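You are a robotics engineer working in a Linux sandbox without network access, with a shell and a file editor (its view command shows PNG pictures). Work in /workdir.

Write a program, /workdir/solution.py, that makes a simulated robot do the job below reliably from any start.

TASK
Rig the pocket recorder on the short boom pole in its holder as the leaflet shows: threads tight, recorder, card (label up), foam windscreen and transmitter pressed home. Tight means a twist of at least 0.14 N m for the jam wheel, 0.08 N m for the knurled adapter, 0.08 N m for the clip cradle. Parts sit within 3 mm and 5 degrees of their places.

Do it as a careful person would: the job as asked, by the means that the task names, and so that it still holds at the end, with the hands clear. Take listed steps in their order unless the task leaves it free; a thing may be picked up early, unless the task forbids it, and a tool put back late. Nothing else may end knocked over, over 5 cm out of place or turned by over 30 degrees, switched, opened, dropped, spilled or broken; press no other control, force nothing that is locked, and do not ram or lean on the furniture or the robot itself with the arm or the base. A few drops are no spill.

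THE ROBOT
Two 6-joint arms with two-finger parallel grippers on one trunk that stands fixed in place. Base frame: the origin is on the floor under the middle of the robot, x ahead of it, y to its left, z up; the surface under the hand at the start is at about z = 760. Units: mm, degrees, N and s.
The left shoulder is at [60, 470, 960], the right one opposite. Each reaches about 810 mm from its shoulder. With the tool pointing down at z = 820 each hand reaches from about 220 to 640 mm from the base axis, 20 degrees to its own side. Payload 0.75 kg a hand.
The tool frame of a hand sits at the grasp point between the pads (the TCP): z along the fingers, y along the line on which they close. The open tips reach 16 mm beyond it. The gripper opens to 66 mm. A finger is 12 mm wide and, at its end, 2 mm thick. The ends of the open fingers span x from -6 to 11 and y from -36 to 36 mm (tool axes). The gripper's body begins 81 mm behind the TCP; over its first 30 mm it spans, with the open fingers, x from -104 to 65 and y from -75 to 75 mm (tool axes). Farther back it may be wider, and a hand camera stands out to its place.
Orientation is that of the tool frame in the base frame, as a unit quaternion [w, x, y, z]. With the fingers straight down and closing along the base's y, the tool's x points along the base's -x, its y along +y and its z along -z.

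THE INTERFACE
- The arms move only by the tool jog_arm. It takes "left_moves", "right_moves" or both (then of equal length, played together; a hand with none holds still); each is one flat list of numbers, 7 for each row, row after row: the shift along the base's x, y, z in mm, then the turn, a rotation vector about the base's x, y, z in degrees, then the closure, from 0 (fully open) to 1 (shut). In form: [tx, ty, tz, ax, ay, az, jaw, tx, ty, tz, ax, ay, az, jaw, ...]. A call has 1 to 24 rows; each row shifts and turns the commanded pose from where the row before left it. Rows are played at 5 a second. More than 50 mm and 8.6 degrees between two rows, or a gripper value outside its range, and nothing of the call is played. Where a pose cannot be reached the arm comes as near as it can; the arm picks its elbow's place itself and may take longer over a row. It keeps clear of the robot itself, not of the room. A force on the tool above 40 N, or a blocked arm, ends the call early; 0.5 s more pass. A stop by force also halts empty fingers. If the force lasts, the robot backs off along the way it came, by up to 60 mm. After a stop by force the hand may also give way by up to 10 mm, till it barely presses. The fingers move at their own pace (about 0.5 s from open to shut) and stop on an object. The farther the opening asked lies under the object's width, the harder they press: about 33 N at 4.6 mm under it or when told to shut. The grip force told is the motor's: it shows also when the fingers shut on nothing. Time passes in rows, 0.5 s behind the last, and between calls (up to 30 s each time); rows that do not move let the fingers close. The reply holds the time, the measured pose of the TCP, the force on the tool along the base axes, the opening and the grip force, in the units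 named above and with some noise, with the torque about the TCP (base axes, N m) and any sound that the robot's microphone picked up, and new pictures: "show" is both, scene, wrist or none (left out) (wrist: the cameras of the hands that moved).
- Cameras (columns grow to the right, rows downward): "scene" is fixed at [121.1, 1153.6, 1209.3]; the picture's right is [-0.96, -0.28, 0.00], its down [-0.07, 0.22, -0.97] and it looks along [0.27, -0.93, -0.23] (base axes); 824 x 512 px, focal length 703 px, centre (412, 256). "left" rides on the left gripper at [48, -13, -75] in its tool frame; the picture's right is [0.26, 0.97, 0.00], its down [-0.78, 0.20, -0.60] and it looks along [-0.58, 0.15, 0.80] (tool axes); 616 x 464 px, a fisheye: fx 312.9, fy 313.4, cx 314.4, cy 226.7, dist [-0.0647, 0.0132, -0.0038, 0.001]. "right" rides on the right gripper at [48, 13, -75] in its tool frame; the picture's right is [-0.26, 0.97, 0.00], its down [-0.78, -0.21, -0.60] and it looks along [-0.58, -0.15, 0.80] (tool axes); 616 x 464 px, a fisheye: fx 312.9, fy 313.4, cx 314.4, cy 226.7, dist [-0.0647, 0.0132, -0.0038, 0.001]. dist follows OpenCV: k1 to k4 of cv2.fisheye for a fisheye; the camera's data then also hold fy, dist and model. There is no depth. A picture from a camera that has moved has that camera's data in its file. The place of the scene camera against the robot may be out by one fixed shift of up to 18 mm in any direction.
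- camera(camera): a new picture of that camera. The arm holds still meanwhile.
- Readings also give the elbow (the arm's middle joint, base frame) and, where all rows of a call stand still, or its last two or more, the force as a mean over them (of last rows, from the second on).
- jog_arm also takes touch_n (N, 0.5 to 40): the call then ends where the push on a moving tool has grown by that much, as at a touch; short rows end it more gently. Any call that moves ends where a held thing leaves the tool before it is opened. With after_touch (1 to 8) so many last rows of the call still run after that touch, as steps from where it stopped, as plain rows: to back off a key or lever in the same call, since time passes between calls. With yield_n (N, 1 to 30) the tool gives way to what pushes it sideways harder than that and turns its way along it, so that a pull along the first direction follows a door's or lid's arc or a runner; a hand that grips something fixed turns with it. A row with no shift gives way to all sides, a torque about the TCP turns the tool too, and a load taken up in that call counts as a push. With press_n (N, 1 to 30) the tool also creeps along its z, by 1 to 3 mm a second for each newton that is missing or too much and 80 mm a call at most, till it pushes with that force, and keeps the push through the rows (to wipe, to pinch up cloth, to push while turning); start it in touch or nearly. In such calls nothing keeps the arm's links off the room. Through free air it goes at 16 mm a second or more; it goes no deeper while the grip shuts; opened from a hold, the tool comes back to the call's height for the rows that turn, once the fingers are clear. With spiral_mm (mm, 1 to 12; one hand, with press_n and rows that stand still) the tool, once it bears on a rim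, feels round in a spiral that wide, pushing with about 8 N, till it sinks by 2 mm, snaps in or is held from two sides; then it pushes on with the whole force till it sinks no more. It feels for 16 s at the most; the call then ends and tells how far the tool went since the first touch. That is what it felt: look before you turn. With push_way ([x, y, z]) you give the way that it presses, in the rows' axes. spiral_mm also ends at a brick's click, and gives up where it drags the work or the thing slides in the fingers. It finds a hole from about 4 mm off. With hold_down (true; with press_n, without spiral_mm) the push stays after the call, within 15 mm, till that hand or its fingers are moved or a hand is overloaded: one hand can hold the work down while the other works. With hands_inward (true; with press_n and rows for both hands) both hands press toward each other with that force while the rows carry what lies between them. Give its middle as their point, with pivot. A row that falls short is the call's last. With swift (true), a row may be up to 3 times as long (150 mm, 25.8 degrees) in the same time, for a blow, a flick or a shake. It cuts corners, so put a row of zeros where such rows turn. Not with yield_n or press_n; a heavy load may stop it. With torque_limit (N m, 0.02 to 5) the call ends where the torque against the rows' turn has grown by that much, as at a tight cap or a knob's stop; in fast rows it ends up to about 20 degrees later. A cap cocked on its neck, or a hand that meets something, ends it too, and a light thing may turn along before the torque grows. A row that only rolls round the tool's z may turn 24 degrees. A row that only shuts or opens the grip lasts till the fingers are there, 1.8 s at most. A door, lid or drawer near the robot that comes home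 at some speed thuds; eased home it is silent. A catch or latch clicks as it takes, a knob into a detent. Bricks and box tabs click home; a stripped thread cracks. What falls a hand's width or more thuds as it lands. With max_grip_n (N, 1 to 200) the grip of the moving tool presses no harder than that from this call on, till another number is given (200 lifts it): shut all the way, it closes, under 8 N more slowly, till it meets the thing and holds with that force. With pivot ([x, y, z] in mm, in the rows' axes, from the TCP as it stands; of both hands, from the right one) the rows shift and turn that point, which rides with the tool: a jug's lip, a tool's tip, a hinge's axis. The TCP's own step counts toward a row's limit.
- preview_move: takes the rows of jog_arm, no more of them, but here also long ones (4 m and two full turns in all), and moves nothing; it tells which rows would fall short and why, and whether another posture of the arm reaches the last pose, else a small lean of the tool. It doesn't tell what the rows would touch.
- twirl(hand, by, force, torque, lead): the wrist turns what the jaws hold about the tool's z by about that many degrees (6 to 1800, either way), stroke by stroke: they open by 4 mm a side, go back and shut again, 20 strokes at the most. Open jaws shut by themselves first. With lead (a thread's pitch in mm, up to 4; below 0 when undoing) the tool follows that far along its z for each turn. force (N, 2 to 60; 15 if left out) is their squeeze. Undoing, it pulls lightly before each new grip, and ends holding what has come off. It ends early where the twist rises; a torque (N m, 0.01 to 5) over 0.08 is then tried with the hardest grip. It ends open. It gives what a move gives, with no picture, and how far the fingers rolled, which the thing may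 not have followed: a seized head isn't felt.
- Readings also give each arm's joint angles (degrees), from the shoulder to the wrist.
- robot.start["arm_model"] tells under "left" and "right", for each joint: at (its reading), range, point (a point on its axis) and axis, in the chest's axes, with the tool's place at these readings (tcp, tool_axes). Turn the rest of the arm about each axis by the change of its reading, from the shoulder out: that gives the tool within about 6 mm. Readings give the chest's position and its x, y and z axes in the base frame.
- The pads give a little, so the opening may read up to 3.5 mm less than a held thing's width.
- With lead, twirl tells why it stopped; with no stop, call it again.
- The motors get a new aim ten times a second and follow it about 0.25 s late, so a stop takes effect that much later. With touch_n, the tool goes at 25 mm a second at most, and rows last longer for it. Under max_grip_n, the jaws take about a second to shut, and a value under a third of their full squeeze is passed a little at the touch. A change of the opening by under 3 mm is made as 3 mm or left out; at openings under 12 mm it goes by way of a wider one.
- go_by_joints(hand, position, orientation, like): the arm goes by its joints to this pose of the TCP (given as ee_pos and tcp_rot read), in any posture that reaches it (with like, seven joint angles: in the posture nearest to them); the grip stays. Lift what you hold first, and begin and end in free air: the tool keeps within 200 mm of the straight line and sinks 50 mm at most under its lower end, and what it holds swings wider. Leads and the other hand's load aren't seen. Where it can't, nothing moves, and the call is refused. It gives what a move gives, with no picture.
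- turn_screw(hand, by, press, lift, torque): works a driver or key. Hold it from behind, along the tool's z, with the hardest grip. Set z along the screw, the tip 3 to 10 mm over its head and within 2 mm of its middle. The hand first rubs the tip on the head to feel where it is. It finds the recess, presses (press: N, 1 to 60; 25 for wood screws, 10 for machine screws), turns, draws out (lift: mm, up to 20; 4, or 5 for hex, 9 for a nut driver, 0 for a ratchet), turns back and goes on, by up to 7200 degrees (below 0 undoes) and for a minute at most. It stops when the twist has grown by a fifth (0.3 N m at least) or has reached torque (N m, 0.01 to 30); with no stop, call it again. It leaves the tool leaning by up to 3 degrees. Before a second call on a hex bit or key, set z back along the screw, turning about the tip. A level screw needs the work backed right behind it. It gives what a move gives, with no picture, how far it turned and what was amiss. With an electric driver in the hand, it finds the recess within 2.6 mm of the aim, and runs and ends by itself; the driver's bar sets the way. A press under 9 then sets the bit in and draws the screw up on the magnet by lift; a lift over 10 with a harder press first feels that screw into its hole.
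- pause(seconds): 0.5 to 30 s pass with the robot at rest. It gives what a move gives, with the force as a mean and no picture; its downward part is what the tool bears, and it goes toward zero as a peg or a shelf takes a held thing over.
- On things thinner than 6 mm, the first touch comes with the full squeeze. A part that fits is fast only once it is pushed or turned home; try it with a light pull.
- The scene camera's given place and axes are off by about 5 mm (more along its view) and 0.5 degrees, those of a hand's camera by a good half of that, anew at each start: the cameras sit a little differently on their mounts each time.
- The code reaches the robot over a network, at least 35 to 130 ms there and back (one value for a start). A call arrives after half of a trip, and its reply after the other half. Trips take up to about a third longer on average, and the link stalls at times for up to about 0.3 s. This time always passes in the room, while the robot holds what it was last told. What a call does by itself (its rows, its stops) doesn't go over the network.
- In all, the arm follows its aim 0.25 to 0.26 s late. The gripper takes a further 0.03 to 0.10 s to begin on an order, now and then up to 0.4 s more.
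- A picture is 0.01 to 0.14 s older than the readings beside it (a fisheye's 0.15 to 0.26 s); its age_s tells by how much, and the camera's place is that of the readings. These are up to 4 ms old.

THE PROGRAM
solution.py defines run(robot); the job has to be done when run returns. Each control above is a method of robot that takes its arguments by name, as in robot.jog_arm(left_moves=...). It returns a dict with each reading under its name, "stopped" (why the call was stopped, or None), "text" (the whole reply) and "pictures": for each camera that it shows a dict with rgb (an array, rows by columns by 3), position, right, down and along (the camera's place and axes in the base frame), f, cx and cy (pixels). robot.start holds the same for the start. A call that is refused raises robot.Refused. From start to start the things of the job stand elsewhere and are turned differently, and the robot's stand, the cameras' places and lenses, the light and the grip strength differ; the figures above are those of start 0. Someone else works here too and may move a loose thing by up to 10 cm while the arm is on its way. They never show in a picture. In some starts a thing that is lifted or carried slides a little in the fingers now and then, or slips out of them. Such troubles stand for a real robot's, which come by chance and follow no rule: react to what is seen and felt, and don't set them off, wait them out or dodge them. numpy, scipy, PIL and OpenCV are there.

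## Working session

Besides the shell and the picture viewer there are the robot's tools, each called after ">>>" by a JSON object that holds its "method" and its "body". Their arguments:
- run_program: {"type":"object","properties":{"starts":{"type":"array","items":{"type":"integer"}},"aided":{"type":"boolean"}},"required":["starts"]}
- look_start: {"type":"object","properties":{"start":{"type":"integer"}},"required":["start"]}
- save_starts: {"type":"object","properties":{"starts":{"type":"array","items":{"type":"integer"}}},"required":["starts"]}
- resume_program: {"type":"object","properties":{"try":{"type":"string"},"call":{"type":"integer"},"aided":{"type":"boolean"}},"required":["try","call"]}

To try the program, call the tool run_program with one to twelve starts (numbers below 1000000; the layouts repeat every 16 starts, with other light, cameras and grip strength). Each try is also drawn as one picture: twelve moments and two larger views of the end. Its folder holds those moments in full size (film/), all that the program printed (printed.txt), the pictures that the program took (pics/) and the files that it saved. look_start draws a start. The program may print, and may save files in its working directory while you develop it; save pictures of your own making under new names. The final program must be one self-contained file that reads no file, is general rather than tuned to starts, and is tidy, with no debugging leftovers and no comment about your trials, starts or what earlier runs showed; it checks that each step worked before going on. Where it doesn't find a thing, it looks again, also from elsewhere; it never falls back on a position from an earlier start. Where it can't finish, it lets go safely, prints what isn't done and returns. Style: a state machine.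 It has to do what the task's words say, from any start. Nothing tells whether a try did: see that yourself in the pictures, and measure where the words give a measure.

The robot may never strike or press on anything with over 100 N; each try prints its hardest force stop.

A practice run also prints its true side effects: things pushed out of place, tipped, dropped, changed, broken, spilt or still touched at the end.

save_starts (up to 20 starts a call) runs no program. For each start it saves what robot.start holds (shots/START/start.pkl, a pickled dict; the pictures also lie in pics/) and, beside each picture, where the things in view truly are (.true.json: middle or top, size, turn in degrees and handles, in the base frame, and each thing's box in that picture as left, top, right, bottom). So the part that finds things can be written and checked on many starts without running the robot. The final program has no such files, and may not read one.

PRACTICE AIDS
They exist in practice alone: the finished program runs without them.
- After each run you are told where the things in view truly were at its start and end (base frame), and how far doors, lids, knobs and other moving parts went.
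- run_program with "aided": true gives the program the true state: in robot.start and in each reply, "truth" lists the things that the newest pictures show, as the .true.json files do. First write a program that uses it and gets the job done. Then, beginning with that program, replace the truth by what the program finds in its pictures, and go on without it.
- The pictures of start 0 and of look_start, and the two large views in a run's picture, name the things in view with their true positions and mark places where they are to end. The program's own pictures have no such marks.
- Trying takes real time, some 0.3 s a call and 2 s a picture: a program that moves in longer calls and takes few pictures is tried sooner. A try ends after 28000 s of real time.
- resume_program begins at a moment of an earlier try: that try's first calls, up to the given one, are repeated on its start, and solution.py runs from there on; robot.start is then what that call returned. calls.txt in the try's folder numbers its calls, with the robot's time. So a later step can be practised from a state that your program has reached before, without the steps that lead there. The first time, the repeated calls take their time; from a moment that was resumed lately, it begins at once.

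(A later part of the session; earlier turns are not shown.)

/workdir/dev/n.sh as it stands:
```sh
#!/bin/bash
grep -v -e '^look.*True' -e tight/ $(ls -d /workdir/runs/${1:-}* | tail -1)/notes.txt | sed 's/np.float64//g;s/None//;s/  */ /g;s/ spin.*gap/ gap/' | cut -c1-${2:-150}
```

```bash
cd /workdir/dev; ./n.sh "" 330 | grep -e TROUBLE -e ^loosen -e ^tighten -e ^crank -e TRUE -e ^height -e '^ call' -e ^plan; ./n.sh "" 150 | grep -e ^stroke | tail -9
```

```text
plan wheel right grip [ 0. 0.3 -1. ] [-0. 1. 0.3] direct 
 TRUE jam wheel [438.0, -150.0, 867.0] 88.0 0
height wheel [74.8 0.6 92. ] -32.7 0.77
height wheel [75. 0.5 85.6] -2.4 0.74
 TRUE jam wheel [438.0, -150.0, 861.0] 149.0 0
plan adapter right grip [ 0. -1. 0.] [ 0. -0. -1.] relay (array([-64. , 129.7, 9.1]), 171, 90)
plan adapter left grip [ 0. -0.8 -0.6] [-0. 0.6 -0.8] direct 
 TRUE knurled adapter [437.0, -150.0, 883.0] 88.0 0
height adapter [74.5 0.2 99.9] 1.6 0.46
height adapter [74.6 -0.2 95.3] 0.1 0.36
 TRUE knurled adapter [437.0, -150.0, 878.0] 107.0 0
plan cradle left grip [ 0. -0.3 -0.9] [ 0. -0.9 0.3] relay (array([-82.9, 202.3, 3.5]), -7, 20)
plan cradle right grip [ 0. 0. -1.] [-0. 1. 0.] direct 
 TRUE clip cradle [440.0, -149.0, 907.0] 120.0 0
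height cradle [ 75.7 0.9 117.1] 120.0 0.68
crank right lean 0 top 117.0529459418818
crank 663 -1256 0.5 2.0 [-35.3 29.9 142.8] [-19.6 -19.8 5.3]
crank 664 -1257 0.0 4.5 [-35.4 30. 142.7] [-5.2 -2.7 6.6]
crank 665 -1257 0.1 7.0 [-35.3 30. 142.9] [-7.1 -2.3 4.6]
crank 666 -1257 -0.0 9.5 [-35.2 29.9 142.8] [-15.6 -8.3 -1.5]
crank 667 -1257 0.2 12.0 [-35. 30. 142.8] [-18.4 -9.7 1.5]
height cradle [ 75. 1.5 113.8] 179.3 0.41
TROUBLE 676 tighten the cradle the cradle is not down on its seat
 TRUE clip cradle [438.0, -147.0, 902.0] 180.0 0
height cradle [ 75. 1. 113.] 179.9 0.59
crank right lean 0 top 113.01866314307988
crank 698 186 0.8 2.0 [-34.1 26.3 143.4] [-18.9 -19.8 7.2]
crank 699 186 -0.1 4.5 [-34.2 26.3 143.5] [-5.1 -4.8 5.2]
crank 700 186 -0.0 7.0 [-34. 26.2 143.5] [-15.7 -10.4 0.7]
crank 701 186 0.3 9.5 [-33.8 26.3 143.5] [-16.7 -9.5 0.1]
crank 702 185 0.1 12.0 [-33.6 26.3 143.5] [-16.9 -8.7 2.6]
height cradle [ 76. 1.5 112.4] 179.9 0.45
loosen after 12 1:-11.3/0/-6 1:-8.9/0/-8 1:-7.3/0/9 1.5:-5.5/0/4 1.5:-2.9/0/2 2:0.1/0/7 2:0.1/0/6 2.5:0.1/0/8 3:0.3/0/6 3.5:0.3/0/10 4:0.3/0/11 5:0.5/0/5 6:0.6/0/6 7:0.9/0/1 8:1.6/1/13 10:32.9/36/4
tighten 18 2:52.1/37/2 2:50.0/37/3 2:48.3/37/-5 3:42.7/34/-4 3:38.6/29/-4 3:34.7/26/-5 4:33.2/24/-6 4:31.2/22/-6 4:29.3/19/-6 5:28.4/18/-7 5:27.0/17/-7 6:23.4/13/-8 6:21.3/11/-9 8:18.6/8/-9 10:12.8/2/-10 12:10.0/0/-16 15:9.5/0/-21 18:6.7/0/-21
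loosen after 18 1:-10.9/0/2 1:-8.0/0/-2 1:-3.2/0/2 1.5:-2.2/0/-2 1.5:-2.2/0/3 2:-1.7/0/-3 2:-1.3/0/9 2.5:-1.3/0/1 3:-1.3/0/2 3.5:-1.2/0/1 4:-1.0/0/9 5:-1.0/0/11 6:-0.2/0/3 7:0.1/0/2 8:2.5/4/-0 10:36.1/37/5
tighten 6 2:50.8/38/-3 2:47.1/37/-5 2:44.5/37/-4 3:41.0/32/-5 3:38.1/29/-7 3:36.3/28/-5 4:31.9/24/-6 4:29.2/21/-7 4:26.2/18/-6 5:23.3/15/-5 5:22.1/14/-7 6:21.0/13/-7 6:19.2/11/-9
loosen after 6 1:-6.8/11/5 1:-4.2/11/-6 1:-1.0/11/6 1.5:5.4/11/-5 1.5:7.8/11/4 2:7.8/11/11 2:7.5/11/8 2.5:7.8/11/0 3:7.6/11/7 3.5:7.9/11/-1 4:8.1/11/-1 5:8.1/11/8 6:8.4/11/7 7:9.1/12/12 8:30.4/38/4
stroke 218 -8 [ 8 16 24 21 43] 45.9 
stroke 341 870 [ 0 -1 0 -1] 16.5 
stroke 349 720 [1 3 5 4] 16.8 
stroke 358 570 [-3 -1 -3 3] 17.1 
stroke 368 420 [2 5 3 1] 16.5 
stroke 378 270 [ 1 3 -1 -2] 16.5 
stroke 389 120 [ 6 2 3 0 -2] 16.8 
stroke 414 -30 [-3 1 2 -2 -3 3 -5 7 1 0 2 -1 4 3 3 1 3 -1 0 1] 17.1 
stroke 428 -75 [ 3 8 9 14 26 24] 17.1 
```

```bash
cd /workdir; ls; wc -l src/*; ls dev
```

```text
dev
pics
runs
shots
solution.py
src
start0
   188 src/10_geometry.py
   239 src/20_board.py
    99 src/30_calibration.py
   142 src/40_shapes.py
   158 src/45_fitting.py
   168 src/48_finding.py
    58 src/50_room.py
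   234 src/55_hand.py
   217 src/60_bench.py
   225 src/70_handling.py
   247 src/80_rigging.py
   108 src/85_pressing.py
    49 src/90_machine.py
  2132 total
arm0.py
base.py
build.py
e1.py
e10.py
e11.py
e12.py
e13.py
e14.py
e15.py
e16.py
e17.py
e18.py
e2.py
e3.py
e4.py
e5.py
e6.py
e7.py
e8.py
e9.py
ed.py
grid0.py
grid1.py
grid2.py
lib.py
loc004.pkl
n.sh
rec.py
shapefit.py
t1.py
t10.py
t11.py
t12.py
t13.py
t14.py
t15.py
t16.py
t17.py
t18.py
t19.py
t2.py
t3.py
t4.py
t5.py
t6.py
t7.py
t8.py
t9.py
tools.py
x.py
```

```bash
cd /workdir/src; cat 10_*.py 20_*.py
```

```text
"""Rig the pocket recorder on the short boom pole.

All planning is done in the frame of the work board (origin in the middle of its top, x away from the robot, z up).
The board's printed grid tells where a hand camera truly is; parts are found by fitting their outlines.
Units are mm, degrees, N and s.
"""
import math

import cv2
import numpy as np
from scipy.spatial import ConvexHull, cKDTree
from scipy.spatial.transform import Rotation

# ----------------------------------------------------------------------------------------------------------------------
# Geometry
# ----------------------------------------------------------------------------------------------------------------------
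EX, EY, EZ = np.eye(3)


class Trouble(Exception):
    """A step did not work; it may be tried again."""


class Dropped(Trouble):
    """The load has left the fingers."""


def norm(v):
    return np.linalg.norm(v, axis=-1)


def unit(v):
    v = np.asarray(v, float)
    return v / (norm(v)[..., None] + 1e-12)


def wrap(degrees):
    return (np.asarray(degrees) + 180.0) % 360.0 - 180.0


def turn(vector):
    """Rotation matrix of a rotation vector in degrees."""
    return cv2.Rodrigues(np.radians(np.asarray(vector, float)))[0]


def turn_of(matrix):
    """Rotation vector in degrees of a rotation matrix."""
    return np.degrees(Rotation.from_matrix(matrix).as_rotvec())


def about(axis, degrees):
    """Rotation matrices about coordinate axis 0, 1 or 2, for one angle or an array of angles."""
    angle = np.radians(np.asarray(degrees, float))
    i, j = (axis + 1) % 3, (axis + 2) % 3
    out = np.zeros(angle.shape + (3, 3))
    out[..., axis, axis] = 1.0
    out[..., i, i] = out[..., j, j] = np.cos(angle)
    out[..., j, i] = np.sin(angle)
    out[..., i, j] = -np.sin(angle)
    return out


def pose(position=(0.0, 0.0, 0.0), rotation=None):
    """Homogeneous matrices from positions and rotations."""
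    position = np.asarray(position, float)
    rotation = np.eye(3) if rotation is None else np.asarray(rotation, float)
    out = np.zeros(np.broadcast_shapes(position.shape[:-1], rotation.shape[:-2]) + (4, 4))
    out[..., :3, :3] = rotation
    out[..., :3, 3] = position
    out[..., 3, 3] = 1.0
    return out


def inverse(frame):
    back = np.swapaxes(frame[..., :3, :3], -1, -2)
    return pose(-(back @ frame[..., :3, 3:])[..., 0], back)


def apply(frame, points):
    return np.asarray(points, float) @ np.swapaxes(frame[..., :3, :3], -1, -2) + (
        frame[:3, 3] if frame.ndim == 2 else frame[..., None, :3, 3])


def shifted(frame, shift):
    return pose(shift) @ frame


def nudged(frame, step):
    """A frame moved by six numbers (shift and rotation vector) given in its own axes."""
    return frame @ pose(step[:3], turn(step[3:]))


def step_to(frame, other):
    """The six numbers that nudge one frame into another."""
    local = inverse(frame) @ other
    return np.r_[local[:3, 3], turn_of(local[:3, :3])]


def swung(frame, centre, vector):
    """A frame turned about a point by a rotation vector."""
    return pose(centre, turn(vector)) @ pose(-np.asarray(centre, float)) @ frame


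def flat(x, y, z, yaw):
    return pose((x, y, z), about(2, yaw))


def yaw_of(frame):
    return math.degrees(math.atan2(frame[1, 0], frame[0, 0]))


def tilt_of(frame):
    return math.degrees(math.acos(np.clip(frame[2, 2], -1.0, 1.0)))


def between(first, second, share):
    step = step_to(first, second)
    return nudged(first, step * share)


def jacobian(function, x, delta=0.01):
    value = function(x)
    return value, np.stack([(function(x + delta * e) - value) / delta for e in np.eye(len(x))], axis=-1)


class Kinematics:
    """Closed-form model of one arm. Both arms use the joint signs of an arm whose roll axes point outward."""
    JOINTS = [0, 1, 3, 4, 5, 6]

    def __init__(self, model, chest):
        at = np.array(model["at"])[self.JOINTS]
        points = np.array(model["point"])[self.JOINTS] + np.array(chest)
        axes = np.array(model["axis"])[self.JOINTS]
        self.sign = np.ones(6)
        self.sign[0] = np.sign(axes[0, 2])
        self.sign[3] = np.sign(axes[3] @ (points[4] - points[2]))
        self.sign[5] = np.sign(axes[5] @ np.array(model["tool_axes"][2]))
        self.limits = np.sort(np.array(model["range"])[self.JOINTS] * self.sign[:, None], axis=1)
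        self.shoulder = points[1]
        upper = points[2] - points[1]
        self.upper, self.fore = norm(upper), norm(points[4] - points[2])
        self.tool = norm(np.array(model["tcp"]) + np.array(chest) - points[4])
        heading = math.radians(at[0] * self.sign[0])
        ahead = upper[0] * math.cos(heading) + upper[1] * math.sin(heading)
        self.crank = math.degrees(math.atan2(ahead, upper[2])) - at[1]

    def elbow_and_wrist(self, q):
        waist = about(2, q[..., 0])
        elbow = self.shoulder + self.upper * (waist @ about(1, q[..., 1] + self.crank))[..., 2]
        forearm = waist @ about(1, q[..., 1] + q[..., 2])
        return elbow, elbow + self.fore * forearm[..., 2], forearm

    def forward(self, q):
        _, wrist, forearm = self.elbow_and_wrist(q)
        rotation = forearm @ about(2, q[..., 3]) @ about(1, q[..., 4]) @ about(2, q[..., 5])
        return pose(wrist + self.tool * rotation[..., 2], rotation)

    def backward(self, frame):
        """Joint angles for tool frames, always with the wrist bent the same way. Beyond reach the arm is stretched."""
        rotation = frame[..., :3, :3]
        reach = frame[..., :3, 3] - self.tool * rotation[..., 2] - self.shoulder
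        cosine = (norm(reach) ** 2 - self.upper ** 2 - self.fore ** 2) / (2 * self.upper * self.fore)
        bend = np.arccos(np.clip(cosine, -1.0, 1.0))
        waist = np.degrees(np.arctan2(reach[..., 1], reach[..., 0]))
        lift = np.degrees(np.arctan2(norm(reach[..., :2]), reach[..., 2])
                          - np.arctan2(self.fore * np.sin(bend), self.upper + self.fore * np.cos(bend))) - self.crank
        elbow = np.degrees(bend) + self.crank
        rest = np.swapaxes(about(2, waist) @ about(1, lift + elbow), -1, -2) @ rotation
        roll = np.degrees(np.arctan2(rest[..., 1, 2], rest[..., 0, 2]))
        pitch = np.degrees(np.arccos(np.clip(rest[..., 2, 2], -1.0, 1.0)))
        spin = np.degrees(np.arctan2(rest[..., 2, 1], -rest[..., 2, 0]))
        return np.stack([waist, lift, elbow, roll, pitch, spin], axis=-1)

    def slack(self, q):
        """Degrees to the nearest joint limit; elbow and wrist count from bends that still steer well."""
        margin = np.minimum(q - self.limits[:, 0], self.limits[:, 1] - q).min(axis=-1)
        return np.minimum(margin, np.minimum(q[..., 2] - self.crank - 16.0, q[..., 4] - 10.0))

    def read(self, reply, side):
        """Joint angles from all the rounded readings of a reply."""
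        coarse = np.array(reply[side + "_joint angles"])[self.JOINTS] * self.sign
        w, x, y, z = reply[side + "_tcp_rot"]
        told = pose(reply[side + "_ee_pos"], Rotation.from_quat([x, y, z, w]).as_matrix())
        weight = np.array([10.0, 10.0, 10.0, 15.0, 15.0, 15.0])
        error, slope = jacobian(lambda q: step_to(told, self.forward(q)) * weight, coarse)
        return coarse - np.linalg.solve(slope.T @ slope + 20.0 ** 2 * np.eye(6), slope.T @ error)


# ----------------------------------------------------------------------------------------------------------------------
# Pictures, and the board as a measuring target
# ----------------------------------------------------------------------------------------------------------------------
BOARD_LEVEL = 771.0
BOARD_GREEN = np.array([140.0, 180.0, 148.0])
BOARD_HALF = np.array([145.0, 400.0])
GRID_PITCH = np.array([19.814, 20.0])
GRID_LINES = [GRID_PITCH[0] * np.arange(-6.5, 7.0),
              GRID_PITCH[1] * np.arange(-19.0, 20.0) + np.resize([0.16, -0.31, 0.0, 0.31, -0.16], 39)]


class Picture:
    """A picture with its lens; `frame` is the camera's pose over the board once that is known."""

    def __init__(self, data):
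        self.rgb = np.asarray(data["rgb"])
        self.soft = cv2.GaussianBlur(self.rgb.astype(np.float32), (0, 0), 0.8) + 2.0
        self.focal = np.array([data["f"], data.get("fy", data["f"])], float)
        self.centre = np.array([data["cx"], data["cy"]], float)
        self.dist = np.array(data["dist"], float) if "dist" in data else None
        self.frame = np.eye(4)
        self.located = False
        self.hidden = np.zeros(self.rgb.shape[:2], np.uint8)

    def bulge(self, angle):
        square = angle * angle
        return 1 + square * (self.dist[0] + square * (self.dist[1] + square * (self.dist[2] + square * self.dist[3])))

    def pixels_of_local(self, points):
        if self.dist is None:
            return points[..., :2] / np.maximum(points[..., 2:], 1.0) * self.focal + self.centre
        radius = norm(points[..., :2]) + 1e-9
        angle = np.minimum(np.arctan2(radius, points[..., 2]), 1.6)
        return points[..., :2] * (angle * self.bulge(angle) / radius)[..., None] * self.focal + self.centre

    def pixels(self, points):
        return self.pixels_of_local((np.asarray(points, float) - self.frame[:3, 3]) @ self.frame[:3, :3])

    def local_rays(self, pixels):
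        offset = (np.asarray(pixels, float) - self.centre) / self.focal
        if self.dist is None:
            return unit(np.concatenate([offset, np.ones_like(offset[..., :1])], axis=-1))
        radius = norm(offset) + 1e-9
        angle = radius
        for _ in range(6):
            angle = radius / self.bulge(angle)
        return np.concatenate([offset * (np.sin(angle) / radius)[..., None], np.cos(angle)[..., None]], axis=-1)

    def rays(self, pixels):
        return self.local_rays(pixels) @ self.frame[:3, :3].T

    def on_level(self, pixels, height):
        rays = self.rays(pixels)
        return self.frame[:3, 3] + rays * ((height - self.frame[2, 3]) / np.minimum(rays[..., 2:], -1e-3))

    def sample(self, image, pixels, how=cv2.INTER_LINEAR):
        pixels = np.asarray(pixels, np.float32)
        rows = pixels.reshape(pixels.shape[0], -1, 2)
        out = cv2.remap(image, rows[..., 0], rows[..., 1], how, borderMode=cv2.BORDER_REPLICATE)
        return out.reshape(pixels.shape[:-1] + image.shape[2:])

    def shows(self, pixels):
        """Which pixels lie well inside the picture and are not covered by the fingers."""
        height, width = self.hidden.shape
        inside = (pixels.min(axis=-1) > 2) & (pixels[..., 0] < width - 3) & (pixels[..., 1] < height - 3)
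        inside &= norm(pixels - self.centre) < 1.0 * self.focal[0]
        return inside & (self.sample(self.hidden, pixels, cv2.INTER_NEAREST) == 0)


def is_green(colour):
    red, green, blue = np.moveaxis(colour, -1, 0)
    return (green > 1.06 * red) & (green > 1.06 * blue) & (green > 55) & (blue > 0.45 * green)


def is_wood(colour):
    red, green, blue = np.moveaxis(colour, -1, 0)
    return (red > 1.15 * green) & (green > 1.15 * blue) & (red > 45)


def find_board(start):
    """Rough place of the board in the base frame: the rectangle that best covers the green in the first pictures."""
    cell, low = 10.0, np.array([0.0, -1000.0])
    votes = np.zeros((100, 200), np.float32)
    for data in start["pictures"].values():
        picture = Picture(data)
        picture.frame = pose(np.array(data["position"]) - BOARD_LEVEL * EZ,
                             np.column_stack([data["right"], data["down"], data["along"]]))
        spots = np.stack(np.meshgrid(*(np.arange(n) + 0.5 for n in votes.shape), indexing="ij"), axis=-1) * cell + low
        local = apply(inverse(picture.frame), np.c_[spots.reshape(-1, 2), np.zeros(votes.size)])
        pixels = picture.pixels_of_local(local)
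        colour = picture.sample(picture.soft, pixels)
        good = picture.shows(pixels) & (local[:, 2] > 0) & (picture.frame[2, 3] > 0.3 * norm(local))
        votes += (good * (1.0 * is_green(colour) - 1.0 * is_wood(colour))).reshape(votes.shape)
    size = (2 * BOARD_HALF / cell).astype(int) | 1
    score = cv2.boxFilter(votes, -1, (int(size[1]), int(size[0])), normalize=False, borderType=cv2.BORDER_CONSTANT)
    best = np.argwhere(score >= score.max() - 2.0).mean(axis=0)
    return np.r_[(best + 0.5) * cell + low, BOARD_LEVEL]


def grid_points(picture):
    """Sub-pixel points on the bright lines of the green board, with the lines' directions."""
    board = cv2.morphologyEx(is_green(picture.soft).astype(np.uint8), cv2.MORPH_CLOSE, np.ones((7, 7), np.uint8))
    board = cv2.erode(board & (picture.hidden == 0), np.ones((9, 9), np.uint8))
    light = np.log(cv2.GaussianBlur(picture.soft.mean(axis=2), (0, 0), 1.0) + 6.0)
    dy, dx = np.gradient(light)
    dxy, dxx = np.gradient(dx)
    dyy = np.gradient(dy, axis=0)
    spread = np.hypot((dxx - dyy) / 2, dxy)
    across, along = (dxx + dyy) / 2 - spread, (dxx + dyy) / 2 + spread
    rows, columns = np.nonzero((board > 0) & (across < -0.005) & (np.abs(along) < -0.35 * across))
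    at = (rows, columns)
    angle = 0.5 * np.arctan2(2 * dxy[at], dxx[at] - dyy[at])
    normal = np.stack([-np.sin(angle), np.cos(angle)], axis=1)
    offset = -normal * ((dx[at] * normal[:, 0] + dy[at] * normal[:, 1]) / across[at])[:, None]
    keep = np.abs(offset).max(axis=1) <= 0.55
    points, ways = (np.stack([columns, rows], axis=1) + offset)[keep], np.exp(1j * angle[keep])
    if len(points) < 50:
        return points[:0], points[:0]
    near = cKDTree(points).query(points, 24)[1]
    offsets = (points[near] - points[:, None]) @ np.array([1.0, 1j])
    same = ((np.abs((offsets / ways[:, None]).imag) < 1.0 + 0.15 * np.abs(offsets)) & (np.abs(offsets) < 12.0)
            & (np.abs((ways[near] / ways[:, None]).real) > 0.9))
    offsets -= (same * offsets).sum(axis=1, keepdims=True) / same.sum(axis=1, keepdims=True)
    angle, keep = 0.5 * np.angle((same * offsets ** 2).sum(axis=1)), same.sum(axis=1) >= 5
    return points[keep], np.stack([np.cos(angle), np.sin(angle)], axis=1)[keep]


class GridFit:
    """The pose of a camera from the grid in its picture, starting from a rough guess."""

    def __init__(self, picture, guess):
        self.picture, self.guess = picture, guess
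        self.points, directions = grid_points(picture)
        self.rays = picture.local_rays(self.points)
        self.planes = unit(np.cross(self.rays, picture.local_rays(self.points + 0.5 * directions)))
        self.frame = guess.copy()
        self.axis = np.zeros(len(self.points), int)
        self.usable = np.zeros(len(self.points), bool)
        self.information = np.zeros((6, 6))
        self.support = 0

    def orient(self, rough):
        """Turn the camera until the lines run along the board's axes."""
        rotation = self.frame[:3, :3]
        for scale in (0.15, 0.1, 0.07, 0.05, 0.04, 0.03, 0.03) if rough else (0.05,):
            planes = self.planes @ rotation.T
            along = (np.abs(planes[:, 1]) < np.abs(planes[:, 0])).astype(int)
            error = planes[np.arange(len(planes)), along]
            self.axis, self.usable = 1 - along, np.abs(error) < 0.15
            if rough:
                slope = np.cross(planes, np.eye(3)[along])
                weighted = slope / (1 + (error[:, None] / scale) ** 2) ** 2
                step = np.linalg.solve(weighted.T @ slope + 0.5 * np.eye(3), -weighted.T @ error)
                rotation = cv2.Rodrigues(step)[0] @ rotation
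        self.frame = pose(self.frame[:3, 3], rotation)

    def place(self, span):
        """Height from the size of the cells; position from their phase, in the cell nearest to the guess."""
        rays = self.rays @ self.frame[:3, :3].T
        steep = self.usable & (rays[:, 2] < -0.4)
        heights = self.frame[2, 3] + np.arange(-span, span, 0.25)
        waves = [np.exp(2j * np.pi * np.outer(heights, (rays[:, a] / -rays[:, 2])[steep & (self.axis == a)][::3])
                        / GRID_PITCH[a]).sum(axis=1) for a in (0, 1)]
        best = np.argmax(np.abs(waves[0]) + np.abs(waves[1]))
        self.frame[2, 3] = heights[best]
        for a in (0, 1):
            position = GRID_LINES[a][7] - np.angle(waves[a][best]) / (2 * np.pi) * GRID_PITCH[a]
            self.frame[a, 3] = position + GRID_PITCH[a] * round((self.frame[a, 3] - position) / GRID_PITCH[a])

    def choose_cell(self, cells):
        """Shift by whole cells until the green ends where the board does."""
        rows, columns = np.mgrid[4:self.picture.rgb.shape[0]:4, 4:self.picture.rgb.shape[1]:4]
        pixels = np.stack([columns.ravel(), rows.ravel()], axis=1).astype(float)
        rays = self.picture.local_rays(pixels) @ self.frame[:3, :3].T
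        keep = self.picture.shows(pixels) & (rays[:, 2] < -0.35)
        colour = self.picture.soft[rows.ravel(), columns.ravel()][keep]
        spots = (self.frame[:3, 3] - rays * (self.frame[2, 3] / rays[:, 2:]))[keep, :2]
        green, wood = spots[is_green(colour)], spots[is_wood(colour)]
        scores = []
        shifts = [np.array([i, j]) * GRID_PITCH for i in range(-cells, cells + 1) for j in range(-cells, cells + 1)]
        for shift in shifts:
            beyond = (np.abs(green + shift) > BOARD_HALF + 3).any(axis=1).sum()
            within = (np.abs(wood + shift) < BOARD_HALF - 3).all(axis=1).sum()
            scores.append(beyond + within)
        order = np.argsort(scores)
        self.frame[:2, 3] += shifts[order[0]]
        return scores[order[1]] - scores[order[0]]

    def polish(self, scales, trust):
        """Least squares on the distance of each point to its line; `trust` holds the guess's spread in mm and degrees."""
        count = np.arange(len(self.rays))
        prior = np.diag(np.repeat(1.0 / np.array(trust) ** 2, 3))
        for scale in scales:
            position, rotation = self.frame[:3, 3], self.frame[:3, :3]
            rays = self.rays @ rotation.T
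            spots = position - rays * (position[2] / np.minimum(rays[:, 2:], -1e-3))
            good = self.usable & (rays[:, 2] < -0.2) & (np.abs(spots[:, :2]) < BOARD_HALF - 11).all(axis=1)
            line = np.zeros(len(rays))
            for a in (0, 1):
                mine = self.axis == a
                line[mine] = GRID_LINES[a][np.abs(spots[mine, a, None] - GRID_LINES[a]).argmin(axis=1)]
            normal = np.eye(3)[self.axis] * position[2]
            normal[:, 2] = line - position[self.axis]
            length = norm(normal)
            normal /= length[:, None]
            slope = np.zeros((len(rays), 6))
            slope[count, self.axis] = -rays[:, 2] / length
            slope[:, 2] = rays[count, self.axis] / length
            slope[:, 3:] = np.radians(np.cross(rays, normal))
            slope *= self.picture.focal[0]
            error = (normal * rays).sum(axis=1) * self.picture.focal[0]
            weight = 0.3 * good / (1 + (error / scale) ** 2) ** 2
            self.information = (slope * weight[:, None]).T @ slope
            pull = (slope * weight[:, None]).T @ error
            away = np.r_[position - self.guess[:3, 3], turn_of(rotation @ self.guess[:3, :3].T)]
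            step = np.linalg.solve(self.information + prior, -pull - prior @ away)
            self.frame = pose(position + step[:3], turn(step[3:]) @ rotation)
            near = good & (np.abs(error) < 0.8)
            counts = [int((near & (self.axis == a)).sum()) for a in (0, 1)]
            shares = [counts[a] / max(1, (good & (self.axis == a)).sum()) for a in (0, 1)]
            self.support = min(counts) if min(shares) > 0.6 else 0
        return self.support

    def solve(self, cells=0):
        """True if the grid fixed the pose. With `cells`, the guess may be out by so many cells."""
        if len(self.points) < 150:
            return False
        if not cells:
            self.orient(False)
            if self.polish((4, 3, 2, 1.2, 0.8, 0.6, 0.6), (3.0, 1.0)) >= 60:
                return True
            self.frame = self.guess.copy()
        self.orient(True)
        self.place(25.0 if cells else 10.0)
        if cells:
            if self.choose_cell(cells) < 15:
                return False
            self.guess = self.frame.copy()
        return self.polish((3, 2, 1.2, 0.8, 0.6, 0.6), (10.0, 5.0)) >= 150
```

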